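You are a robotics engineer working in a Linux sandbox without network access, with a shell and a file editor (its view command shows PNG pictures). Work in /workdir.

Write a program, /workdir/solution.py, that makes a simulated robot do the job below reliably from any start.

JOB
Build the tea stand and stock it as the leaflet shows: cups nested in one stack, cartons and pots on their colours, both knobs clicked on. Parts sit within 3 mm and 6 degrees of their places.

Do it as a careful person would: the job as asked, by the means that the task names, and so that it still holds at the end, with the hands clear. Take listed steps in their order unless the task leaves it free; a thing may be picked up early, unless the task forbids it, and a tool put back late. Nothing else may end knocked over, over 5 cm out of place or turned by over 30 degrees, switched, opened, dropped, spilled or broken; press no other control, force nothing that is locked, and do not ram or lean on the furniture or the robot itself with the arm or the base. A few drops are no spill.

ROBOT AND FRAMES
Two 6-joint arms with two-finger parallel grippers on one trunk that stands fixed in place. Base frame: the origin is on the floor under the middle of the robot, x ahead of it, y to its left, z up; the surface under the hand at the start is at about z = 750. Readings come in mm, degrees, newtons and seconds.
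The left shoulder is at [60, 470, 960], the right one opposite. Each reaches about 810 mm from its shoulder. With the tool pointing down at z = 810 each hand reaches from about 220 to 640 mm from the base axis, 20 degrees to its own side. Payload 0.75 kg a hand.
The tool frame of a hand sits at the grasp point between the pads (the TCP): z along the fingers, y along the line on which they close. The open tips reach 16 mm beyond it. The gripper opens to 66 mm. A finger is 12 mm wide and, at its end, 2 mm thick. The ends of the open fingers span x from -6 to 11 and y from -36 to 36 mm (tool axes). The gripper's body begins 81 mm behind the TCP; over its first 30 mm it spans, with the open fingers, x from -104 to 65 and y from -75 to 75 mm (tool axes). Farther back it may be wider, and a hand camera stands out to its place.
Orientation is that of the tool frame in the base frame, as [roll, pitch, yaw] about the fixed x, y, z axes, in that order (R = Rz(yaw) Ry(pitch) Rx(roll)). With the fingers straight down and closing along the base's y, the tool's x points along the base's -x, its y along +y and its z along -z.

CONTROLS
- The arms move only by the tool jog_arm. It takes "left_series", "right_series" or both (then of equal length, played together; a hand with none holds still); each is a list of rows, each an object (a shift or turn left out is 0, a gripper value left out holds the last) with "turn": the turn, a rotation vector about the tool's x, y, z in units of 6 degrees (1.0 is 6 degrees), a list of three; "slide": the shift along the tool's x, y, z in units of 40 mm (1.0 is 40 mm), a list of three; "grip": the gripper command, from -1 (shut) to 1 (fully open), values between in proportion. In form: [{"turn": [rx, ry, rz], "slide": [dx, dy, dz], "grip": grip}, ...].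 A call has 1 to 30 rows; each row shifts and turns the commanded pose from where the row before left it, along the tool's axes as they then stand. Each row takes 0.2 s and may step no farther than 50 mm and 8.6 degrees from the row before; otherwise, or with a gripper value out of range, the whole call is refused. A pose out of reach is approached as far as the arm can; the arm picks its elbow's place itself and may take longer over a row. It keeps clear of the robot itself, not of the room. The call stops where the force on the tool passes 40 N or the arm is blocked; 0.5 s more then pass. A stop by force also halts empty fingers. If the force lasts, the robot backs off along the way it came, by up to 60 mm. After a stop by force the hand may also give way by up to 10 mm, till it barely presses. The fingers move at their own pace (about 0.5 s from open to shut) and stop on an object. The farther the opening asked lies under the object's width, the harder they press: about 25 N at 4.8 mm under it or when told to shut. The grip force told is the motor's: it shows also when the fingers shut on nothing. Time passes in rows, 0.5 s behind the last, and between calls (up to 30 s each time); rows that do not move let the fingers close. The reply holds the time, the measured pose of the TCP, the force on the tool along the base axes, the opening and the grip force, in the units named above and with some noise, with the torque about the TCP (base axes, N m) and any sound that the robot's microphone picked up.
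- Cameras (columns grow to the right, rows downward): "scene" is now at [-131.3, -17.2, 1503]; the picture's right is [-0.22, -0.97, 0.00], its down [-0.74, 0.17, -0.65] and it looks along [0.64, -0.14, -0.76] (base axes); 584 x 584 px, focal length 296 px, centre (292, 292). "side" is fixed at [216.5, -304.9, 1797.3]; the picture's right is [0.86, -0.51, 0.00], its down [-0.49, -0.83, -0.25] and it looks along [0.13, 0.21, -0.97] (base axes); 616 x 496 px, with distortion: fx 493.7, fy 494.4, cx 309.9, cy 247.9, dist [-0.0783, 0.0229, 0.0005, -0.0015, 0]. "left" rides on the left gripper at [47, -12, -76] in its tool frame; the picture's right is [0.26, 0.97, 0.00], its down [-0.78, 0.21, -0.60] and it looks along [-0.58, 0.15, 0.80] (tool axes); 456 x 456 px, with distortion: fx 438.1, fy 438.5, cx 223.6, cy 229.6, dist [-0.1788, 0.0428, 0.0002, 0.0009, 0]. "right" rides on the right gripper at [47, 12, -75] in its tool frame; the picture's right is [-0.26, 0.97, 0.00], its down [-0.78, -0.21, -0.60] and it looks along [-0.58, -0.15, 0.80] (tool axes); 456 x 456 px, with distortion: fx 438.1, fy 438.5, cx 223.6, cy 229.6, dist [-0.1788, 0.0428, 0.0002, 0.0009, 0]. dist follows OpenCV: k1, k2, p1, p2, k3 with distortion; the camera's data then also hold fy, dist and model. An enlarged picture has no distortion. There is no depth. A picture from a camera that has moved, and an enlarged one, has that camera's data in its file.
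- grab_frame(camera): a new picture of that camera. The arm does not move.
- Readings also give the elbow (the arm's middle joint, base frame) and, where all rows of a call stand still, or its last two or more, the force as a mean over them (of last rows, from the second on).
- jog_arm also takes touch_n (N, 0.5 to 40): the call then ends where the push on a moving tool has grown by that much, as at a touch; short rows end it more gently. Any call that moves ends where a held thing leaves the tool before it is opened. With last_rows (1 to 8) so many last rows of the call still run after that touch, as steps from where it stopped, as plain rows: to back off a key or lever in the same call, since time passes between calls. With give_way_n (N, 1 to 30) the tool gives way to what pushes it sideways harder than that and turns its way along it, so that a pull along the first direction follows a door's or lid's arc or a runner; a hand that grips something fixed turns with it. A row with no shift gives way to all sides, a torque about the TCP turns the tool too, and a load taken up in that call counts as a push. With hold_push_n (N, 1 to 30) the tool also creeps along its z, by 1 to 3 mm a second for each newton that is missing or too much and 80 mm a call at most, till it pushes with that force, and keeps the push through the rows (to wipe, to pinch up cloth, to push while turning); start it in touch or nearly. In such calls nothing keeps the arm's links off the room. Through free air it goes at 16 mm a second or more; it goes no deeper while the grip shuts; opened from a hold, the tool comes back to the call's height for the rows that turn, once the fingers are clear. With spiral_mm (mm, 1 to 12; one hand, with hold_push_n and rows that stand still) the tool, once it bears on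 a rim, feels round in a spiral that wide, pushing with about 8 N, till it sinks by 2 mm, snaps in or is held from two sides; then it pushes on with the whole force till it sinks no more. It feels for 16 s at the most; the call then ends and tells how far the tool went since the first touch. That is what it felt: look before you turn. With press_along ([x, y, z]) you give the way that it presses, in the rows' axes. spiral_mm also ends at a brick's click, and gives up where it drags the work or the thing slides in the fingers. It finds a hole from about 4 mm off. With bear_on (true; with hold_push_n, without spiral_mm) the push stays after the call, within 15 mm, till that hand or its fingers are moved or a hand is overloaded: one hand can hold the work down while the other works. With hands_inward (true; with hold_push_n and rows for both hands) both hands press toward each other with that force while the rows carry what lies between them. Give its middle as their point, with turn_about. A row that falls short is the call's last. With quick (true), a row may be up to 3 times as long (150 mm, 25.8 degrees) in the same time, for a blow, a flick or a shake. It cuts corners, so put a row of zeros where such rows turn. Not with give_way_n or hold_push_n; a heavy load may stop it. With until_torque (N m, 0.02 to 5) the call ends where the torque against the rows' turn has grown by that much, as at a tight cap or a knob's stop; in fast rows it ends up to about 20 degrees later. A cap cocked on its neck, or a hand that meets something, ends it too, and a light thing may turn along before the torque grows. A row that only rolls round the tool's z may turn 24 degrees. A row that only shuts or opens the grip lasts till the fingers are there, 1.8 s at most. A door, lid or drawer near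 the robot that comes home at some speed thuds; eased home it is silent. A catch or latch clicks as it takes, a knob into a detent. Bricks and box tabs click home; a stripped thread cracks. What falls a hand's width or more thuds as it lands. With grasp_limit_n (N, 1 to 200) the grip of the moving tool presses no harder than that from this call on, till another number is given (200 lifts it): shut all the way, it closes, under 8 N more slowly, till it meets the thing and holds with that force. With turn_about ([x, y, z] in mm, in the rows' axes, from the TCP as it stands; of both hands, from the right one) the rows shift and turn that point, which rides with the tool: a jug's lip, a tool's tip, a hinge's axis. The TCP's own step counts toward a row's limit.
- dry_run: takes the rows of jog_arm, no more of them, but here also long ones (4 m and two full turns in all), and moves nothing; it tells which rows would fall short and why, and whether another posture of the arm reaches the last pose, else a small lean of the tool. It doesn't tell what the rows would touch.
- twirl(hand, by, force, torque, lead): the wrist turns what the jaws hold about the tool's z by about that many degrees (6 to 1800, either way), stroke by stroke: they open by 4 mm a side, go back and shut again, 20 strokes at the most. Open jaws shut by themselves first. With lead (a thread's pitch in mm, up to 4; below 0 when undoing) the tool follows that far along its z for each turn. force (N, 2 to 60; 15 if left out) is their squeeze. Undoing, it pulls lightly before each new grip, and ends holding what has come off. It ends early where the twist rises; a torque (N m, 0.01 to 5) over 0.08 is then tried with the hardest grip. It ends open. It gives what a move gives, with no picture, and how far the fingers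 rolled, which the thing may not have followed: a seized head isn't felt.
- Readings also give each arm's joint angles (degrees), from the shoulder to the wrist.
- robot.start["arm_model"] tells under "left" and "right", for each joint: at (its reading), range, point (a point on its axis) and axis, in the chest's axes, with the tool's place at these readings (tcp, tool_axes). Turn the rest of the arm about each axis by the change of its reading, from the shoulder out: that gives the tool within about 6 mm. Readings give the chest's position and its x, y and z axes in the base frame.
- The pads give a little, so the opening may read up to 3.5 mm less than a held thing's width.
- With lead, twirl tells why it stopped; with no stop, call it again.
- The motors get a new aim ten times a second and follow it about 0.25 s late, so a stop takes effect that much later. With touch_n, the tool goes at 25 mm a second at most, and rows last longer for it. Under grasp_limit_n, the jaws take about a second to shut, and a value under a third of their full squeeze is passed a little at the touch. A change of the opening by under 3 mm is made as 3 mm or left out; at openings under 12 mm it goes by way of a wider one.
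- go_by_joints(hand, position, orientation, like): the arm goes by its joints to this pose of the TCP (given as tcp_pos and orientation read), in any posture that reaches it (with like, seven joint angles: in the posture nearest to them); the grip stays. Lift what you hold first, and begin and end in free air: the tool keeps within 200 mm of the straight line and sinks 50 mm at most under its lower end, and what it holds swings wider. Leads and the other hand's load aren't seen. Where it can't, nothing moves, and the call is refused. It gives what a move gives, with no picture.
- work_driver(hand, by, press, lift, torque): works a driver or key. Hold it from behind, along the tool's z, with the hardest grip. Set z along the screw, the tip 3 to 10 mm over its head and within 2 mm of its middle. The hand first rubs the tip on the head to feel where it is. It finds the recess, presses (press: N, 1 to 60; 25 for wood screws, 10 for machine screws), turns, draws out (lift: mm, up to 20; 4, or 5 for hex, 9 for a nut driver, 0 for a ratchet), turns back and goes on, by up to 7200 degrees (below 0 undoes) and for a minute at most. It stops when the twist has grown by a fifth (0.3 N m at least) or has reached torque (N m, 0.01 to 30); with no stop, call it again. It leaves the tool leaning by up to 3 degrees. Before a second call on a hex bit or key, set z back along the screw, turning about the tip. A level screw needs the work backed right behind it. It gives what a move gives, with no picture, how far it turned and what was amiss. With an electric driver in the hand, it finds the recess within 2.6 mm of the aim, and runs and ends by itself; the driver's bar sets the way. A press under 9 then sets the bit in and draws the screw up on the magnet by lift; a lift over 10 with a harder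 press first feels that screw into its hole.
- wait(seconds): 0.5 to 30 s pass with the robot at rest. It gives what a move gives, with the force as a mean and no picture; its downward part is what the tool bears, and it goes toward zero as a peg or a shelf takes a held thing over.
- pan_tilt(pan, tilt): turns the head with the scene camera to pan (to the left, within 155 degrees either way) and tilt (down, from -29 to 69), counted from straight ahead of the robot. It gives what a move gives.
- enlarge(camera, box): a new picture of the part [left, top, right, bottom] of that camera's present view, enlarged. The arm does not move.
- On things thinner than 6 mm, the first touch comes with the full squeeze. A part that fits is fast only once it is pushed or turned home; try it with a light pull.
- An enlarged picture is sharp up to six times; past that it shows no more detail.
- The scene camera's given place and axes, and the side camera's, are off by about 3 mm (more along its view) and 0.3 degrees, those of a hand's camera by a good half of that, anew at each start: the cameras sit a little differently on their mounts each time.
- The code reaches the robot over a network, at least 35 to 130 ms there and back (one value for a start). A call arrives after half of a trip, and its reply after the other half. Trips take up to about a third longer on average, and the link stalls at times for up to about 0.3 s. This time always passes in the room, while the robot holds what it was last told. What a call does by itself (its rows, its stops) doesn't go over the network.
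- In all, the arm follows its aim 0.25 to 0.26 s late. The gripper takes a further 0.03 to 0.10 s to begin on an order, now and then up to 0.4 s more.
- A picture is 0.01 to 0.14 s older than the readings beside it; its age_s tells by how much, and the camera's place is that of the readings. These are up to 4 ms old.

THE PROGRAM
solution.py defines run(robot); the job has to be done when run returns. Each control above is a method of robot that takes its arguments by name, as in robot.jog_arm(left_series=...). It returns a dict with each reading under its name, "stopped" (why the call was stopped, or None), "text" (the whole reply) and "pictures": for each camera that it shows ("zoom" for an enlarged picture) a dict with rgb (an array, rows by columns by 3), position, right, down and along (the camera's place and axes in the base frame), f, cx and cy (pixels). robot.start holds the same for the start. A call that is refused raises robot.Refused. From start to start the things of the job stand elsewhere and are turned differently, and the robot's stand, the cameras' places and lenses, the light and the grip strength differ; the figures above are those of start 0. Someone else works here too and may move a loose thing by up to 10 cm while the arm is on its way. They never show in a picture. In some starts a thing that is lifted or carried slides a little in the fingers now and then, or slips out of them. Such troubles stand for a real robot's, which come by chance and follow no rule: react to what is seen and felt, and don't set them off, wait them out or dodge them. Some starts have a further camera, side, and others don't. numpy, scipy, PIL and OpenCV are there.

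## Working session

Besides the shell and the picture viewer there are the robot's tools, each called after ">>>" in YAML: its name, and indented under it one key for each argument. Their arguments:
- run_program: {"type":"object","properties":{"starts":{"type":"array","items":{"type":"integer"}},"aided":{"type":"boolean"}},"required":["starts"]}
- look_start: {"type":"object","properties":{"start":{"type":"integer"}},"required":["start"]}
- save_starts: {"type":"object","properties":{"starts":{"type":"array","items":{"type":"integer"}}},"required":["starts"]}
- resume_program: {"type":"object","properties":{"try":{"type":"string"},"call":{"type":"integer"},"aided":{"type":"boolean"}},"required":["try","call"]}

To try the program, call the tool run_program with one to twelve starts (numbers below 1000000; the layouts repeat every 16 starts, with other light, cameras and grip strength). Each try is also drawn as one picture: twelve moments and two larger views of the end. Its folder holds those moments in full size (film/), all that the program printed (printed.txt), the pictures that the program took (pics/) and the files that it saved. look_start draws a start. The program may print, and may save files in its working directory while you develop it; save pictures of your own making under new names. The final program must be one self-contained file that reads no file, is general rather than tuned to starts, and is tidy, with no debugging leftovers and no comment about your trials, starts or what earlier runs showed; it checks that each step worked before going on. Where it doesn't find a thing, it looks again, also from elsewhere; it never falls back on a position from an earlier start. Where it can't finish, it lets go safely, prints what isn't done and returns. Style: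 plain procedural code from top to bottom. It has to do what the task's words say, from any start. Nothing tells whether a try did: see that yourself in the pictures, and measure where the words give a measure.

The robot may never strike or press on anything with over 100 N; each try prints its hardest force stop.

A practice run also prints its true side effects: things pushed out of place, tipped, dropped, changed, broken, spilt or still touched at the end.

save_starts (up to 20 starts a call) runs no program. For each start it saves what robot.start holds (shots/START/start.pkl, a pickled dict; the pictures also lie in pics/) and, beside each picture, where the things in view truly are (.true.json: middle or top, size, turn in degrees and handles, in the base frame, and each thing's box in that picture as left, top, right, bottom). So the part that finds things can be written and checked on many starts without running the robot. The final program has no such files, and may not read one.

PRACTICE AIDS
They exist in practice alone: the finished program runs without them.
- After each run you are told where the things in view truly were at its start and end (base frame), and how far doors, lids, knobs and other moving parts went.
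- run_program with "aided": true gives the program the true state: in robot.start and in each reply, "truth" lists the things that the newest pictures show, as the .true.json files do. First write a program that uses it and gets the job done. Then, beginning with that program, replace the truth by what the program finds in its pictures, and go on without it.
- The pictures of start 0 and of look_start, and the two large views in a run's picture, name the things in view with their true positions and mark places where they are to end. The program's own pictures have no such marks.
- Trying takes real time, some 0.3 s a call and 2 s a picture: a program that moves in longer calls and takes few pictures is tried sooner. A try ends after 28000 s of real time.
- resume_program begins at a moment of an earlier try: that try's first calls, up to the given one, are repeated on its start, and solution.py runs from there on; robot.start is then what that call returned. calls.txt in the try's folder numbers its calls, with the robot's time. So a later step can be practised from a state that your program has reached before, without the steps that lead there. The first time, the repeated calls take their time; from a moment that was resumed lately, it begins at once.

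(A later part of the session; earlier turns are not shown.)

```bash
cd /workdir; cat src/30_vision.py src/40_arm.py
```

```text
# ---------------------------------------------------------------- cameras

def project(picture, X):
    """Pixels of points that are given in the camera's axes."""
    x, y = X[:, 0] / X[:, 2], X[:, 1] / X[:, 2]
    if "dist" in picture:
        k1, k2, p1, p2, k3 = picture["dist"]
        r2 = np.minimum(x * x + y * y, 1.5)
        gain = 1 + r2 * (k1 + r2 * (k2 + r2 * k3))
        x, y = x * gain + 2 * p1 * x * y + p2 * (r2 + 2 * x * x), y * gain + p1 * (r2 + 2 * y * y) + 2 * p2 * x * y
    return np.c_[picture["f"] * x + picture["cx"], picture.get("fy", picture["f"]) * y + picture["cy"]]


def sight(picture, pixels):
    """Unit rays through pixels, in the camera's axes."""
    focal = np.array([picture["f"], picture.get("fy", picture["f"])])
    rays = np.c_[(pixels - (picture["cx"], picture["cy"])) / focal, np.ones(len(pixels))]
    for _ in range(6 if "dist" in picture else 0):
        rays[:, :2] += (pixels - project(picture, rays)) / focal
    return unit(rays)


def stated_pose(picture):
    return pose(picture["position"], nearest_rotation([picture["right"], picture["down"], picture["along"]]))


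def in_picture(picture, pixels, border=0):
    height, width = picture["rgb"].shape[:2]
    return np.all((pixels > border) & (pixels < (width - border, height - border)), axis=-1)


def read_pixels(image, pixels):
    where = np.ascontiguousarray(pixels - 0.5, np.float32)
    return cv2.remap(image, where, None, cv2.INTER_LINEAR, borderMode=cv2.BORDER_REPLICATE)


# ---------------------------------------------------------------- what is believed about poses
# A frame is a dict with a pose "T", given in the frame that it rides "on" or in the world. All estimated frames
# share one covariance, in which each has a slot of six numbers. A thing is a frame with a "shape".

def frame(T, on=None, sigmas=None, **more):
    f = dict(T=np.array(T, float), on=on, slot=None, **more)
    if sigmas is not None:
        size = len(STATE["covariance"])
        STATE["covariance"] = np.pad(STATE["covariance"], (0, 6))
        f.update(slot=np.arange(size, size + 6), gear=np.eye(6), total=np.zeros(6))
        FRAMES.append(f)
        loosen(f, sigmas)
    return f


def loosen(f, sigmas, keep=1.0):
    """Adds doubt to a frame's pose, keeping the given share of its former error."""
    covariance, slot = STATE["covariance"], f["slot"]
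    covariance[slot] *= keep
    covariance[:, slot] *= keep
    covariance[slot, slot] += np.square(sigmas)


def put(f, T, on, sigmas):
    """Starts a frame anew at a pose in the world."""
    f.update(T=inverse(where(on)) @ T, on=on)
    loosen(f, sigmas, keep=0)


def where(f):
    return np.eye(4) if f is None else where(f["on"]) @ f["T"]


def carriers(f):
    """The estimated frames whose poses move this one, by their slots."""
    found = {} if f["on"] is None else carriers(f["on"])
    return found if f["slot"] is None else {**found, f["slot"][0]: f}


def nudge(change):
    for f in FRAMES:
        f["T"] = f["T"] @ step(f["gear"] @ change[f["slot"]])
        f["total"] = f["total"] + change[f["slot"]]


def remember():
    return STATE["covariance"].copy(), [dict(f) for f in FRAMES]


def restore(memory):
    STATE["covariance"] = memory[0].copy()
    for f, saved in zip(FRAMES, memory[1]):
        f.update(saved)


def motion(f, against, P):
    """How points of a frame move against another, in world axes, with the slots that matter."""
    mine, others = carriers(f), carriers(against)
    slots, columns = [], []
    for key in sorted(set(mine) ^ set(others)):
        carrier, sign = (mine[key], 1) if key in mine else (others[key], -1)
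        F = where(carrier)
        spin = np.radians(np.cross(F[:3, :3].T[None], (P - F[:3, 3])[:, None])).transpose(0, 2, 1)
        columns.append(sign * np.concatenate([np.broadcast_to(F[:3, :3], spin.shape), spin], axis=2) @ carrier["gear"])
        slots.append(carrier["slot"])
    return np.concatenate(columns, axis=2), np.concatenate(slots)


def doubt_of(thing, against):
    """The standard error of a thing's corners against another frame."""
    J, slots = motion(thing, against, apply(where(thing), [thing["shape"]["low"], thing["shape"]["high"]]))
    return np.sqrt(np.einsum("nij,jk,nik->", J, STATE["covariance"][np.ix_(slots, slots)], J) / 2)


# ---------------------------------------------------------------- fitting shapes to the edges in pictures
# A view is a picture with the "frame" of its camera and the bodies of the "robot" at that time.
# A group holds the edge points of one thing in one view.

def outline_points(body, eye):
    """Edge points of a body, with the lines along which its round faces turn away from the eye."""
    points, tangents, edges = [body["points"]], [body["tangents"]], [body["edges"]]
    for solid in body["solids"]:
        if solid["cone"] and solid["colour"] is not None:
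            x, y, radius, slope = solid["cone"]
            z = np.arange(-solid["offsets"][0] + 1, solid["offsets"][1] - 0.9, EDGE_STEP)
            cosine = (radius + slope * eye[2]) / max(np.hypot(eye[0] - x, eye[1] - y), 1e-6)
            for side in (-1, 1) if abs(cosine) < 0.95 and len(z) else ():
                a = np.arctan2(eye[1] - y, eye[0] - x) + side * np.arccos(cosine)
                points.append(np.c_[x + (radius + slope * z) * np.cos(a), y + (radius + slope * z) * np.sin(a), z])
                tangents.append(np.tile(unit([slope * np.cos(a), slope * np.sin(a), 1]), (len(z), 1)))
                edges.append(np.full(len(z), ROUND_EDGE + len(edges)))
    return np.vstack(points), np.vstack(tangents), np.concatenate(edges)


def known_things():
    return [t for t in THINGS.values() if t["known"]]


def expected_edges(view, things, spacing=5.0):
    """For each thing, the edge points that this view should show, and the change of colour across each."""
    C, bodies = where(view["frame"]), known_things() + view["robot"]
    found = []
    for thing in things:
        M = inverse(C) @ where(thing)
        points, tangents, edges = outline_points(thing["shape"], inverse(M)[:3, 3])
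        X = apply(M, points)
        X[:, 2] = np.maximum(X[:, 2], 1e-3)
        pixels = project(view, X)
        along = project(view, X + 0.1 * tangents @ M[:3, :3].T) - pixels
        pitch = norm(along, axis=1) * 10 * EDGE_STEP
        run = np.floor(np.cumsum(np.minimum(pitch / spacing, 1)))
        keep = in_picture(view, pixels, 5) & (X[:, 2] > 15) & (np.diff(run, prepend=0) > 0)
        keep &= pitch > 0.25 * EDGE_STEP * view["f"] / X[:, 2]
        if keep.any():
            found.append(dict(view=view, thing=thing, points=points[keep], edges=edges[keep], pixels=pixels[keep],
                              across=unit(along[keep])[:, ::-1] * (1, -1), range=norm(X[keep], axis=1)))
    if not found:
        return []
    pixels, across, reach, edges = (np.concatenate([g[key] for g in found]) for key in ("pixels", "across", "range", "edges"))
    aside = np.maximum(0.4, 0.15 * view["f"] / reach)[:, None] * across
    probes = np.vstack([pixels + k * aside + k * (2.2 * across if abs(k) > 1 else 0) / 2 for k in (-1, 1, -2, 2)])
    depth, owner, colour = cast([(b["shape"], where(b)) for b in bodies], C[:3, 3], sight(view, probes) @ C[:3, :3].T)
    depth, owner, colour = depth.reshape(4, -1), owner.reshape(4, -1), colour.reshape(4, -1, 3)
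    index = np.concatenate([np.full(len(g["points"]), [b is g["thing"] for b in bodies].index(True)) for g in found])
    slack = 1.0 + 3 * norm(aside, axis=1) * reach / view["f"]
    slack = np.where(edges >= ROUND_EDGE, slack + 6, slack)
    real = ((owner[:2] == index) & (abs(depth[:2] - reach) < slack)).any(0) & (depth[:2] > reach - slack - 5).all(0)
    change = colour[1] - colour[0]
    with np.errstate(invalid="ignore"):
        size = norm(change, axis=1)
        real &= (size > 0.25) & (norm(colour[2] - colour[0], axis=1) + norm(colour[3] - colour[1], axis=1) < 0.6 * size)
    start = 0
    for group in found:
        part = slice(start, start + len(group["points"]))
        start = part.stop
        group["change"] = change[part]
        for key in ("points", "edges", "pixels", "across", "range", "change"):
            group[key] = group[key][real[part]]
    return [g for g in found if len(g["points"])]


def locate(group):
    """Sets the pixels of a group's points, and returns how they move with the numbers in its slots."""
    view = group["view"]
    C = where(view["frame"])
    P = apply(where(group["thing"]), group["points"])
    X = (P - C[:3, 3]) @ C[:3, :3]
    group["pixels"] = project(view, X)
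    slope = np.stack([project(view, X + 0.01 * axis) - group["pixels"] for axis in C[:3, :3]], axis=2) * 100
    J, group["slots"] = motion(group["thing"], view["frame"], P)
    return slope @ J


def side_by_side(groups, blocks):
    """One matrix of the groups' blocks, with a column for each slot that any of them has."""
    slots = np.unique(np.concatenate([g["slots"] for g in groups]))
    rows = [np.zeros(block.shape[:-1] + slots.shape) for block in blocks]
    for row, group, block in zip(rows, groups, blocks):
        row[..., np.searchsorted(slots, group["slots"])] = block
    return np.concatenate(rows), slots


def edge_strength(group, pixels, reach, width=1.0):
    """The picture's change of colour of the expected kind, at whole steps of width pixels across each edge point."""
    view, across = group["view"], group["across"]
    if width not in view.setdefault("smooth", {}):
        view["smooth"][width] = cv2.GaussianBlur(view["rgb"].astype(np.float32), (0, 0), 0.7 * width)
    line = pixels[:, None] + width * np.arange(-reach - 1, reach + 2)[None, :, None] * across[:, None]
    along = (across[:, ::-1] * (1, -1))[:, None]
    profile = sum(read_pixels(view["smooth"][width], line + k * along) for k in (-1.5, 0, 1.5)) / 3
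    weights = unit(group["change"]) / (profile.mean(1) + DARK)
    return np.einsum("nsc,nc->ns", profile[:, 2:] - profile[:, :-2], weights) / 2


def find_edges(group, pixels, reach, doubt):
    """For each edge point, how far across it the picture's edge lies, and how clear that edge is (0 to 1)."""
    strength = edge_strength(group, pixels, reach + 1)
    middle, offsets = strength[:, 1:-1], np.arange(-reach, reach + 1)
    peak = (middle >= strength[:, :-2]) & (middle > strength[:, 2:])
    clear = np.clip(middle / (0.03 + 0.08 * norm(group["change"], axis=1))[:, None], 0, 1.5) * peak
    best = (clear * np.exp(-0.5 * (offsets / doubt) ** 2)).argmax(1)
    rows = np.arange(len(best))
    before, at, after = (strength[rows, best + k] for k in range(3))
    fine = np.clip((before - after) / np.minimum(2 * (before - 2 * at + after), -1e-9), -0.5, 0.5)
    return offsets[best] + fine, np.clip((clear[rows, best] - 0.3) / 0.6, 0, 1)


def refine(groups, prior, drift, schedule):
    """Robust least squares on the edges. The drift is the change since the prior. Returns the new covariance."""
    for doubt in schedule:
        blocks, weights, scales = [], [], []
        for group in groups:
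            blocks.append(np.einsum("ni,nij->nj", group["across"], locate(group)))
            miss, clear = find_edges(group, group["pixels"], int(2 * doubt + 1), doubt)
            blur = np.hypot(0.3, group["thing"].get("play", 0.1) * group["view"]["f"] / group["range"])
            crowd = np.bincount(group["edges"])[group["edges"]]
            group.update(miss=miss, good=(clear > 0.3) & (abs(miss) < 0.5 + 2 * blur))
            weights.append(clear / blur ** 2 / (1 + crowd / 5))
            scales.append(np.hypot(0.5 * doubt, blur))
        J, slots = side_by_side(groups, blocks)
        miss, weight, scale = (np.concatenate(a) for a in ([g["miss"] for g in groups], weights, scales))
        stiffness = np.linalg.inv(prior[np.ix_(slots, slots)])
        change = np.zeros(len(slots))
        for _ in range(4):
            w = weight / (1 + ((miss - J @ change) / scale) ** 2) ** 2
            H = (J.T * w) @ J + stiffness
            change = np.linalg.solve(H, J.T @ (w * miss) - stiffness @ drift[slots])
        gain = prior[:, slots] @ stiffness
        total = gain @ (drift[slots] + change)
        nudge(total - drift)
        drift[:] = total
    covariance = prior - gain @ (prior[slots] - np.linalg.solve(H, gain.T))
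    return (covariance + covariance.T) / 2


def search(groups, covariance, drift, rounds=4, count=480):
    """Moves the frames to where the edges agree best, among poses drawn from the covariance, if these differ much."""
    some = slice(None, None, max(1, sum(len(g["points"]) for g in groups) // 260))
    J, slots = side_by_side(groups, [locate(g)[some] for g in groups])
    root = np.linalg.cholesky(covariance[np.ix_(slots, slots)] + 1e-9 * np.eye(len(slots)))
    J = J @ root
    sizes, axes = np.linalg.eigh(np.einsum("nij,nik->jk", J, J) / len(J))
    sizes, axes = np.sqrt(np.maximum(sizes[-6:], 1e-9)), axes[:, -6:]
    if norm(sizes) < 1.5:
        return False
    J = np.split(J @ axes, np.cumsum([len(g["points"][some]) for g in groups])[:-1])
    random = np.random.default_rng(0)
    leaders, jitter = np.zeros((1, 6)), np.ones(6)
    for width in np.geomspace(np.clip(norm(sizes) / 4, 1.5, 7), 1.2, rounds):
        trials = np.repeat(leaders, count // len(leaders), axis=0)
        trials = np.vstack([leaders, trials + random.normal(size=trials.shape) * jitter])
        score = -0.004 * sum(len(slope) for slope in J) * (trials ** 2).sum(1)
        for group, slope in zip(groups, J):
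            moved = group["pixels"][some] + np.einsum("nij,hj->hni", slope, trials)
            gradient = read_pixels(gradients(group["view"], width), moved)
            wanted = (group["across"][some, :, None] * unit(group["change"][some])[:, None]).reshape(-1, 6)
            wanted = wanted / (0.08 + 0.15 * norm(group["change"][some], axis=1, keepdims=True))
            score += np.tanh(np.einsum("hnc,nc->hn", gradient, wanted.astype(np.float32))).sum(1)
        leaders = trials[np.argsort(-score)[:8]]
        jitter = np.minimum(0.6, 0.6 * width / sizes)
    change = covariance[:, slots] @ np.linalg.solve(root.T, axes @ leaders[0])
    nudge(change)
    drift += change
    return True


def gradients(view, width):
    width = round(width * 2) / 2
    if width not in view.setdefault("gradients", {}):
        smooth = cv2.GaussianBlur(np.log(view["rgb"].astype(np.float32) + DARK), (0, 0), width)
        view["gradients"][width] = np.dstack([cv2.Sobel(smooth, -1, *d, scale=width / 8) for d in ((1, 0), (0, 1))])
    return view["gradients"][width]


def fit(views, things):
    """Corrects all frames so that the things' edges lie on the pictures' edges. Well known things come first."""
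    prior = covariance = STATE["covariance"]
    drift = np.zeros(len(prior))
    groups = [g for view in views for g in expected_edges(view, things)]
    steady = [t for t in things if t is THINGS["tray"] or t["slot"] is not None and doubt_of(t, THINGS["tray"]) < 2.5]
    stages = [[g for g in groups if g["view"] is view and any(g["thing"] is t for t in steady)] for view in views]
    stages += [[g for g in groups if g["thing"] is thing] for thing in things if not any(thing is t for t in steady)]
    done = []
    for stage in stages:
        done += stage
        if stage and (search(stage, covariance, drift) or len(done) == len(stage)):
            covariance = refine(done, prior, drift, (2.5, 1.5))
    groups = [g for view in views for g in expected_edges(view, things)]
    if groups:
        STATE["covariance"] = refine(groups, prior, drift, (2.0, 1.3, 1.0, 0.8))
    return groups


def agreement(groups, thing=None, view=None):
    """The share of expected edge points that were found, and their number."""
    good = [g["good"] for g in groups if (thing is None or g["thing"] is thing) and (view is None or g["view"] is view)]
    good = np.concatenate(good + [np.zeros(0, bool)])
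    return good.sum() / max(len(good), 1), int(good.sum())


# ---------------------------------------------------------------- the arms' build
# Joint angles here: heading, lean of the upper arm, bend of the elbow, forearm roll, wrist bend, tool roll.
# The readings are off by what the frames stand, flange (the joints' zeros), tool and camera come to hold.

def set_up_arm(start, hand):
    model = start["arm_model"][hand]
    chest = pose(start["chest position"], nearest_rotation(start["chest axes"]))
    shoulder, elbow, wrist = np.array(model["point"])[[1, 3, 5]]
    tool = chest @ pose(model["tcp"], nearest_rotation(model["tool_axes"]))
    arm = dict(name=hand, side=1 if hand == "left" else -1, shoulder=pose(apply(chest, shoulder)), aim=tool, reading=tool,
               lengths=(norm(elbow - shoulder), norm(wrist - elbow), norm(model["tcp"] - wrist)), held=None, resting=False,
               mount=inverse(tool) @ stated_pose(start["pictures"][hand]))
    arm["stand"] = frame(arm["shoulder"], None, (5, 5, 2, 0.4, 0.4, 0.2))
    arm["flange"] = frame(np.eye(4), arm["stand"], (0.8, 0.8, 0.6, 2.2, 2.2, 2.2))
    arm["tool"] = frame(np.eye(4), arm["flange"], TOOL_PLAY)
    arm["camera"] = frame(arm["mount"], arm["tool"], (1.8, 1.8, 1.8, 0.2, 0.2, 0.2))
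    arm["grip"] = frame(np.eye(4), arm["tool"], np.ones(6))
    arm["fingers"] = [frame(np.eye(4), arm["tool"], shape=s, play=0.05) for s in FINGER_SHAPES]
    arm["palm"] = frame(np.eye(4), arm["tool"], shape=palm_shape(arm["side"]))
    arm["limbs"] = [frame(np.eye(4), arm["stand"], shape=s) for s in (UPPER_ARM, FOREARM)]
    ARMS[hand] = arm


def other(arm):
    return ARMS["right" if arm["name"] == "left" else "left"]


def links(arm, q):
    """Poses of upper arm, forearm, wrist housing, wrist and tool about the shoulder; each has its z along the link."""
    upper_length, fore_length, hand_length = arm["lengths"]
    upper = pose(rotation=turn((0, 0, q[0])) @ turn((0, q[1], 0)))
    fore = upper @ pose((0, 0, upper_length), turn((0, q[2], 0)))
    housing = fore @ pose((0, 0, fore_length), turn((0, 0, q[3])))
    wrist = housing @ pose(rotation=turn((0, q[4], 0)))
    return upper, fore, housing, wrist, wrist @ pose((0, 0, hand_length), turn((0, 0, q[5])))


def solve_joints(arm, T):
    """Joint angles, elbow up, that put the tool at poses about the shoulder, or as near as the stretched arm gets."""
    upper, fore, hand = arm["lengths"]
    x, y, z = np.moveaxis(T[..., :3, 3] - hand * T[..., :3, 2], -1, 0)
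    reach, heading = np.sqrt(x * x + y * y + z * z), np.arctan2(y, x)
    bend = np.arccos(np.clip((reach ** 2 - upper ** 2 - fore ** 2) / (2 * upper * fore), -1, 1))
    lean = np.arccos(z / reach) - np.arctan2(fore * np.sin(bend), upper + fore * np.cos(bend))
    along = np.stack([np.sin(lean + bend) * np.cos(heading), np.sin(lean + bend) * np.sin(heading), np.cos(lean + bend)], -1)
    level = np.stack([-np.sin(heading), np.cos(heading), 0 * heading], -1)
    R = np.stack([np.cross(level, along), level, along], -2) @ T[..., :3, :3]
    wrist = np.arctan2(R[..., 1, 2], R[..., 0, 2]), np.arccos(np.clip(R[..., 2, 2], -1, 1)), np.arctan2(R[..., 2, 1], -R[..., 2, 0])
    return np.degrees(np.stack([heading, lean, bend, *wrist], -1))


def joints_for(arm, T):
    return solve_joints(arm, inverse(arm["stand"]["T"]) @ T)


def tool_at(arm, q):
    return arm["stand"]["T"] @ links(arm, q)[-1]


def strain(arm, q):
    """How awkward postures are; infinite beyond the joints' ranges."""
    reading = q - arm["flange"]["total"]
    room = np.minimum(reading - LOW_JOINTS, HIGH_JOINTS - reading)
    return np.where(room.min(-1) < 0, np.inf, (1 - np.minimum(room / 16, 1)) ** 2 @ (1, 1, 3, 1, 2, 1))


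def note_reading(arm, reading):
    """Moves the frames of an arm to a new reading of its tool's pose."""
    moved = difference(arm["reading"], reading)
    keep = np.exp(-norm(moved[:3]) / 250 - norm(moved[3:]) / 50 - 0.005)
    arm["tool"]["T"] = step(keep * difference(np.eye(4), arm["tool"]["T"]))
    loosen(arm["tool"], TOOL_PLAY * np.sqrt(1 - keep ** 2), keep)
    arm["reading"] = reading
    arm["q"] = solve_joints(arm, inverse(arm["shoulder"]) @ reading) + arm["flange"]["total"]
    upper, _, housing, _, tool = links(arm, arm["q"])
    gear = [100 * difference(tool, links(arm, arm["q"] + 0.01 * joint)[-1]) for joint in np.eye(6)]
    arm["flange"].update(T=tool, gear=np.transpose(gear))
    arm["limbs"][0]["T"], arm["limbs"][1]["T"] = upper, housing


def note_reply(reply):
    STATE["reply"] = reply
    for hand, arm in ARMS.items():
        roll, pitch, yaw = reply[hand + "_orientation"]
        note_reading(arm, pose(reply[hand + "_tcp_pos"], turn((0, 0, yaw)) @ turn((0, pitch, 0)) @ turn((roll, 0, 0))))
        arm["opening"] = reply[hand + "_gripper_width"]
        for finger, side in zip(arm["fingers"], (1, -1)):
            finger["T"] = pose((0, side * arm["opening"] / 2, 0))


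def bodies_of(arm):
    return arm["fingers"] + [arm["palm"]] + arm["limbs"]


# ---------------------------------------------------------------- moving

def jog(arm, aims, stride=30.0, **options):
    """Leads the commanded pose through the aims. Returns why it was stopped, or None."""
    rows = []
    for A, B in zip([arm["aim"]] + aims, aims):
        shift, spin = B[:3, 3] - A[:3, 3], difference(A, B)[3:]
        count = max(1, int(np.ceil(max(norm(shift), 4.5 * norm(spin)) / stride)))
        for i in range(count):
            axes = A[:3, :3] @ turn(spin * i / count)
            rows.append({"slide": (shift @ axes / count / 40).tolist(), "turn": (spin / count / 6).tolist()})
    arm["aim"] = aims[-1]
    for first in range(0, len(rows), 30):
        reply = STATE["robot"].jog_arm(**{arm["name"] + "_series": rows[first:first + 30]}, **options)
        note_reply(reply)
        if reply["stopped"]:
            arm["aim"] = arm["reading"]
            return reply["stopped"]
    return None


def aim_for(arm, q):
    return arm["shoulder"] @ links(arm, q - arm["flange"]["total"])[-1]


def move(arm, poses, stride=30.0):
    """Moves the tool along straight lines through true poses."""
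    return jog(arm, [shifted(aim_for(arm, joints_for(arm, T)), SAG * UP) for T in poses], stride)


def corrected_aim(arm, goal):
    """The aim that makes up for the whole way from the tool's true pose to the goal."""
    now, then = (aim_for(arm, joints_for(arm, T)) for T in (where(arm["tool"]), goal))
    return pose(arm["aim"][:3, 3] + then[:3, 3] - now[:3, 3], then[:3, :3] @ now[:3, :3].T @ arm["aim"][:3, :3])


def set_opening(arm, opening, **options):
    rows = [{"grip": float(np.clip(opening / 33 - 1, -1, 1))}]
    note_reply(STATE["robot"].jog_arm(**{arm["name"] + "_series": rows}, **options))
```

```bash
cd /workdir; cat src/45_path.py src/50_look.py
```

```text
# ---------------------------------------------------------------- room to move
# A relief holds the height of all that stands on the table, once for each margin by which that is widened.

def relief(without=None, floor=TABLE_Z):
    heights = np.full(RELIEF_CELLS, floor, np.float32)
    for thing in known_things():
        if thing is without or any(thing is arm["held"] for arm in ARMS.values()):
            continue
        T = where(thing)
        for solid in thing["shape"]["solids"]:
            corners = apply(T, solid["corners"])
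            cells = (corners[:, :2] - RELIEF_CORNER) / RELIEF_PITCH
            low, high = (np.clip(np.round(c), 0, RELIEF_CELLS).astype(int) for c in (cells.min(0) - 1, cells.max(0) + 2))
            if (high <= low).any():
                continue
            inside = np.zeros(high - low, np.uint8)
            cv2.fillConvexPoly(inside, cv2.convexHull(np.round(16 * (cells - low)[:, ::-1]).astype(np.int32)), 1, shift=4)
            x, y = np.ogrid[low[0]:high[0], low[1]:high[1]]
            x, y = x * RELIEF_PITCH + RELIEF_CORNER[0] - T[0, 3], y * RELIEF_PITCH + RELIEF_CORNER[1] - T[1, 3]
            top = np.full(inside.shape, corners[:, 2].max())
            for normal, offset in zip(solid["normals"] @ T[:3, :3].T, solid["offsets"]):
                if normal[2] > 0.3:
                    top = np.minimum(top, T[2, 3] + (offset - normal[0] * x - normal[1] * y) / normal[2])
            patch = heights[low[0]:high[0], low[1]:high[1]]
            np.maximum(patch, top * inside, out=patch, casting="unsafe")
    sizes = [2 * round(margin / RELIEF_PITCH) + 1 for margin in MARGINS]
    return np.dstack([cv2.dilate(heights, cv2.getStructuringElement(cv2.MORPH_ELLIPSE, (size, size))) for size in sizes])


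def height_over(land, points):
    """For each margin, how far the lowest of the points is above the relief."""
    cells = np.clip(((points[:, :2] - RELIEF_CORNER) / RELIEF_PITCH + 0.5).astype(int), 0, np.subtract(RELIEF_CELLS, 1))
    return (points[:, 2:] - land[cells[:, 0], cells[:, 1]]).min(0)


def room(land, points):
    """The gap that the points keep to all things, here and on the way straight up, as far as the largest margin."""
    return np.minimum(height_over(land, points), MARGINS).max()


def finger_points(opening):
    return np.vstack([skin(body) + (0, side * opening / 2, 0) for body, side in zip(FINGER_SHAPES, (1, -1))])


def arm_points(arm, q):
    """Points of the palm and the forearm in a posture."""
    _, _, housing, _, tool = (arm["stand"]["T"] @ link for link in links(arm, q))
    return np.vstack([apply(tool, skin(arm["palm"]["shape"], 7)), apply(housing, skin(FOREARM, 14))])


def carried_points(arm):
    """Points of the fingers and of what they hold, in the tool's axes."""
    held = arm["held"]
    load = [apply(inverse(where(arm["tool"])) @ where(held), skin(held["shape"]))] if held else []
    return np.vstack([finger_points(arm["opening"])] + load)


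def raised(arm, q, height):
    """The posture with the tool that much higher, and drawn toward the shoulder if it would be out of reach."""
    T = shifted(links(arm, q)[-1], height * UP)
    upper, fore, hand = arm["lengths"]
    wrist = T[:3, 3] - hand * T[:3, 2]
    reach_squared = upper ** 2 + fore ** 2 + 2 * upper * fore * np.cos(np.radians(min(q[2], LOW_JOINTS[2] + 6)))
    T[:2, 3] -= wrist[:2] * max(0, 1 - np.sqrt(max(reach_squared - wrist[2] ** 2, 1)) / norm(wrist[:2]))
    return solve_joints(arm, T)


def postures_between(a, b):
    count = int(np.ceil(max(abs(b - a) @ (0.5, 0.5, 0.3, 0.2, 0.2, 0.15), 1)))
    return list(np.linspace(a, b, count + 1)[1:])


def route(arm, goal, land):
    """Three legs of postures, up, across and down, that lead to the goal with the most room."""
    carried, start, found = carried_points(arm), arm["q"], []
    for height, extra in itertools.product((0, 30, 60, 100, 150, 200), (0, 80)):
        level = max(tool_at(arm, q)[2, 3] for q in (start, goal)) + height
        first, last = (raised(arm, q, min(level - tool_at(arm, q)[2, 3], 2 * height)) for q in (start, goal))
        first, last = (q if np.isfinite(strain(arm, q)) else end for q, end in ((first, start), (last, goal)))
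        middle = raised(arm, (first + last) / 2, extra)
        if not np.isfinite(strain(arm, middle)):
            middle = (first + last) / 2
        legs = [postures_between(start, first), postures_between(first, middle) + postures_between(middle, last),
                postures_between(last, goal)]
        gaps = [[height_over(land, np.vstack([arm_points(arm, q), apply(tool_at(arm, q), carried)])) for q in leg[::2]]
                for leg in legs]
        lack = max(SAFE_HEIGHT - min(gap[-1] for gap in gaps[1]), 0) + 10 * max(-min(gap[0] for gap in gaps[0] + gaps[2]), 0)
        found.append((lack, legs))
        if lack == 0:
            break
    return min(found, key=lambda item: item[0])[1]


def travel(arm, goal):
    """Takes the tool over all things to a true pose. Returns whether it got there."""
    q, land = joints_for(arm, goal), relief(floor=STATE["floor"])
    for _ in range(3):
        for leg in route(arm, q, land):
            aims = [shifted(aim_for(arm, posture), SAG * UP) for posture in leg]
            if norm(difference(arm["aim"], aims[-1])) > 4 and jog(arm, aims[(len(aims) - 1) % 3::3], 36):
                break
        miss = difference(where(arm["tool"]), goal)
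        if norm(miss[:3]) < 20 and norm(miss[3:]) < 6:
            return True
        arm["aim"] = shifted(arm["reading"], SAG * UP)
    return False


def viewpoint(arm, eye, target):
    """An easy pose of the tool that has its camera at or near the eye, looking at the target."""
    land, found = relief(floor=STATE["floor"]), []
    homeward = unit((arm["stand"]["T"][:3, 3] - eye) * (1, 1, 0))
    for pull, roll in itertools.product(range(0, 250, 40), range(0, 360, 15)):
        position = eye + pull * homeward
        T = tool_pose(position, target - position, (0.1, 1, 0)) @ flat(0, 0, 0, roll) @ inverse(arm["camera"]["T"])
        q = joints_for(arm, T)
        found.append((strain(arm, q) + pull / 100 + (q[3] / 150) ** 2 + (q[5] / 150) ** 2, T, q))
    for cost, T, q in sorted(found, key=lambda item: item[0]):
        points = np.vstack([arm_points(arm, q), apply(T, carried_points(arm))])
        if np.isfinite(cost) and height_over(land, points)[-1] > SAFE_HEIGHT:
            return T
    return None


# ---------------------------------------------------------------- looking

def take(camera, points=None):
    """A view of a camera: the whole picture, or enlarged so that it just shows the given points."""
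    eye, wide = (STATE["scene"] if camera == "scene" else ARMS[camera]["camera"]), STATE["wide"][camera]
    size = np.array(wide["rgb"].shape[1::-1])
    if points is not None:
        X = apply(inverse(where(eye)), points)
        pixels = project(wide, X[X[:, 2] > 20])
    if points is None or not len(pixels) or np.ptp(pixels, axis=0).max() > 0.8 * size.min():
        picture = STATE["robot"].grab_frame(camera=camera)["pictures"][camera]
    else:
        half = max(np.ptp(pixels, axis=0).max() / 2, size.min() / 11.5)
        middle = np.clip((pixels.min(0) + pixels.max(0)) / 2, half, size - half)
        box = np.r_[np.ceil(middle - half), np.floor(middle + half)].astype(int).tolist()
        picture = STATE["robot"].enlarge(camera=camera, box=box)["pictures"]["zoom"]
    if camera == "scene":
        eye["on"]["T"] = stated_pose(picture)
    else:
        note_reading(ARMS[camera], stated_pose(picture) @ inverse(ARMS[camera]["mount"]))
    return dict(picture, frame=eye, camera=camera, robot=[body for arm in ARMS.values() for body in bodies_of(arm)])


def frozen(view):
    """A view that stays of use after the robot has moved on."""
    tray = THINGS["tray"]
    return dict(view, frame=frame(inverse(where(tray)) @ where(view["frame"]), tray),
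                robot=[frame(where(body), shape=body["shape"]) for body in view["robot"]])


def around(T, x, y, z):
    """The corners of a box in the axes of a pose."""
    return apply(T, list(itertools.product(x, y, z)))


def observe(views, things=None):
    """Fits the known things and the arms to views taken together, unless the fit turns out a bad one."""
    things = known_things() if things is None else things
    for thing in things:
        loosen(thing, (0.08, 0.08, 0.03, 0.02, 0.02, 0.03))
    fingers = [finger for view in views if view["camera"] in ARMS and "dist" in view for finger in ARMS[view["camera"]]["fingers"]]
    memory = remember()
    groups = fit(views, things + fingers)
    judged = [g for g in groups if g["thing"]["slot"] is not None]
    bad = [view for view in views if agreement(judged, view=view)[0] < 0.35]
    if bad:
        restore(memory)
        rest = [view for view in views if not any(view is b for b in bad)]
        return observe(rest, things) if rest else []
    return groups


# ---------------------------------------------------------------- finding things anywhere on the table

def likeness(logs, colours):
    """How well log colours fit expected ones, from 0 to 1, whatever the shading."""
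    gap = logs - colours
    shade, slack = gap.mean(-1), 0.09 + 0.35 * colours.std(-1)
    return np.exp(-0.5 * (3 * gap.var(-1) / slack ** 2 + (np.maximum(abs(shade) - 0.3, 0) / 0.3) ** 2))


def explain(view, thing=None):
    """Adds coarse cells to a view: their log colours without the cast, how far known things explain them, and their depth.

    With a thing, only the cells that show this newly found thing are renewed."""
    C, things = where(view["frame"]), known_things()
    if thing is None:
        logs = np.log(cv2.resize(view["rgb"], None, fx=1 / CELL, fy=1 / CELL, interpolation=cv2.INTER_AREA) + np.float32(DARK))
        pixels = (np.mgrid[:logs.shape[0], :logs.shape[1]][::-1].reshape(2, -1).T + 0.5) * CELL
        view["rays"] = sight(view, pixels) @ C[:3, :3].T
    depth, owner, colour = cast([(b["shape"], where(b)) for b in ([thing] if thing else things + view["robot"])], C[:3, 3], view["rays"])
    if thing is None:
        gap = logs.reshape(-1, 3) - colour
        teal = np.isfinite(gap[:, 0]) & (colour @ (-1, 0, 1) > 0.25)
        casts = [np.median(gap[part], axis=0) for part in (teal, np.isfinite(gap[:, 0]) & ~teal) if part.sum() > 100]
        view["logs"] = logs - np.float32(np.mean(casts, axis=0) if casts else 0)
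        robot = (owner >= len(things)).reshape(logs.shape[:2]).astype(np.uint8)
        view["depth"] = np.where(cv2.dilate(robot, np.ones((5, 5))), 0, depth.reshape(robot.shape)).astype(np.float32)
        explained = np.nan_to_num(likeness(view["logs"], colour.reshape(logs.shape)), nan=0.7)
        view["explained"] = cv2.dilate(explained.astype(np.float32), np.ones((2, 2)))
    else:
        nearer = depth.reshape(view["depth"].shape) < view["depth"]
        view["depth"][nearer] = depth[nearer.ravel()]
        view["explained"][nearer] = 1


def evidence(view, body):
    """For each cell, how much it speaks for an unknown thing of this shape's colours (up to 1) or against it."""
    match = np.max([likeness(view["logs"], np.log(np.multiply(c, 0.8) + DARK)) for c in body["colours"]], axis=0)
    return ((0.15 + 0.85 * match) * (1 - view["explained"]) - 0.3 * (1 - match) * view["explained"]).astype(np.float32)


def candidates(thing, views, resting, yaws, pitch=4.0):
    """Poses on the tray's plane at which a thing would fill unexplained patches of its colour, with their scores."""
    xs, ys = np.arange(-520, 520, pitch), np.arange(-250, 220, pitch)
    tray, body = where(THINGS["tray"]), thing["shape"]
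    levels = np.linspace(0, min(apply(resting, body["corners"])[:, 2].max(), body["height"]), 9)[1::2]
    reach = np.arange(-int(body["radius"] / pitch) - 4, int(body["radius"] / pitch) + 5) * pitch
    grid = apply(tray, np.stack(np.meshgrid(xs, ys, levels), -1).reshape(-1, 3))
    total, seen = np.zeros((2, len(ys), len(xs) * len(levels)), np.float32)
    for view in views:
        X = apply(inverse(where(view["frame"])), grid).astype(np.float32)
        X[:, 2] = np.maximum(X[:, 2], 1)
        pixels = project(view, X).reshape(len(ys), -1, 2)
        weight = (read_pixels(view["depth"], pixels / CELL) > norm(X, axis=1).reshape(seen.shape) - 8) & in_picture(view, pixels)
        total += weight * read_pixels(evidence(view, body), pixels / CELL)
        seen += weight
    layers = (total / (seen + 0.5)).reshape(len(ys), len(xs), -1)
    scores = np.zeros((len(yaws), len(ys), len(xs)))
    for (turned, yaw), (layer, z) in itertools.product(enumerate(yaws), enumerate(levels)):
        gap = distance_to(body, flat(0, 0, 0, yaw) @ resting, np.dstack(np.meshgrid(reach, reach, z)).reshape(-1, 3))
        inside, outside = gap < 1, (gap > 5) & (gap < 13)
        for image, area, weight in ((layers[..., layer], inside, 1), (np.maximum(layers[..., layer], 0), outside, -0.7)):
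            kernel = area.reshape(len(reach), -1) / max(area.sum(), 1)
            scores[turned] += weight * cv2.filter2D(image, -1, kernel) / len(levels)
    best, turned = scores.max(0), scores.argmax(0)
    found = []
    for row, column in np.argwhere((best == cv2.dilate(best, np.ones((7, 7)))) & (best > 0.08)):
        x, y = xs[column], ys[row]
        floor = 0 if abs(x) < 372 and -190 < y < 130 else TABLE_Z - TRAY_Z
        found.append((best[row, column], tray @ flat(x, y, floor, yaws[turned[row, column]]) @ resting))
    return sorted(found, key=lambda item: -item[0])


def try_pose(thing, T, sigmas, views):
    """Fits a thing from a guessed pose. Returns the share of its edges that the views then show, and their number."""
    put(thing, T, THINGS["tray"], sigmas)
    thing["known"] = True
    return agreement(fit(views, [thing]), thing)


def find(thing, views):
    """Looks in explained views for a thing that stands anywhere on the table. Returns whether it is known now."""
    thing["known"] = False
    yaws = [0] if thing["shape"]["round"] else np.arange(0, 180, 12)
    memory, best, merit = remember(), None, 0.0
    for score, T in candidates(thing, views, np.eye(4), yaws)[:4]:
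        if score > merit:
            share, count = try_pose(thing, T, (5, 5, 0.5, 0.2, 0.2, 0.2 if thing["shape"]["round"] else 8), views)
            if DEBUG: print('     ',round(score,2),(inverse(where(THINGS['tray']))@T)[:3,3],round(share,2),count,thing['T'][:3,3])
            if share > 0.45 and count > 8 and score * share > merit:
                best, merit = remember(), score * share
            restore(memory)
    if best:
        restore(best)
        for view in views:
            explain(view, thing)
    return thing["known"]


# ---------------------------------------------------------------- the first survey

def tray_in(view):
    """The pose of the tray by the outline of its colour, or None."""
    logs = np.log(cv2.GaussianBlur(view["rgb"], (0, 0), 1) + np.float32(DARK))
    teal = (logs[..., 1] - logs[..., 0] > 0.25) & (logs[..., 2] - logs[..., 0] > 0.25) & (abs(logs[..., 2] - logs[..., 1]) < 0.35)
    teal = cv2.morphologyEx(teal.astype(np.uint8), cv2.MORPH_OPEN, np.ones((2, 2)), anchor=(0, 0))
    C = where(view["frame"])
    rays = sight(view, np.argwhere(teal)[:, ::-1] + 1.5) @ C[:3, :3].T
    rays = rays[rays[:, 2] < -0.1]
    points = (C[:2, 3] + rays[:, :2] * ((TRAY_Z + 3 - C[2, 3]) / rays[:, 2:])).astype(np.float32)
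    for radius in (520, 450, 420) if len(points) > 200 else ():
        centre = np.percentile(points, (3, 97), axis=0).mean(0)
        points = points[norm(points - centre, axis=1) < radius]
        middle, (width, depth), angle = cv2.minAreaRect(points)
        if abs(max(width, depth) - 744) < 50 and abs(min(width, depth) - 320) < 50:
            return flat(*middle, TRAY_Z, (angle if width > depth else angle + 90) % 180 - 180) @ pose((0, 30, 0))
    return None


def table_views():
    """Three enlarged views of the scene camera that cover the tray and the table round it."""
    tray = where(THINGS["tray"])
    return [take("scene", around(tray, (x - 150, x + 150), (-270, 160), (0, 60))) for x in (-270, 0, 270)]


def set_up_things():
    tray = THINGS["tray"] = frame(np.eye(4), None, np.ones(6), shape=SHAPES["tray"], kind="tray", name="tray", known=False)
    for name, kind, _ in PARTS:
        THINGS[name] = frame(np.eye(4), tray, np.ones(6), shape=SHAPES[kind], kind=kind, name=name, known=False, done=False)


def find_kit():
    """Finds the tray, and the wooden parts in their holders. Returns the views of the table, if it has."""
    tray, base = THINGS["tray"], THINGS["base"]
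    for head in (None, (0, 50), (-25, 50), (25, 50)):
        if head:
            note_reply(STATE["robot"].pan_tilt(pan=head[0], tilt=head[1]))
        T = tray_in(take("scene"))
        if T is None:
            continue
        put(tray, T, None, (8, 8, 0.1, 0.02, 0.02, 1.2))
        tray["known"] = True
        holders = [THINGS[name] for name, _, home in PARTS if home is not None]
        for name, _, home in PARTS:
            if home is not None:
                put(THINGS[name], T @ home, tray, (0.8, 0.4, 0.1, 0.4, 0.05, 0.15))
                THINGS[name]["known"] = True
        views = table_views()
        if agreement(observe(views, holders))[0] < 0.5:
            continue
        memory, outcomes = remember(), []
        for yaw in (0, 180):
            share, count = try_pose(base, where(tray) @ flat(0, 0, 0, yaw), (15, 8, 0.1, 0.03, 0.03, 2.5), views)
            outcomes.append((share * count, share, remember()))
            restore(memory)
        _, share, memory = max(outcomes, key=lambda outcome: outcome[0])
        restore(memory)
        if share > 0.5:
            return views
    return []
```

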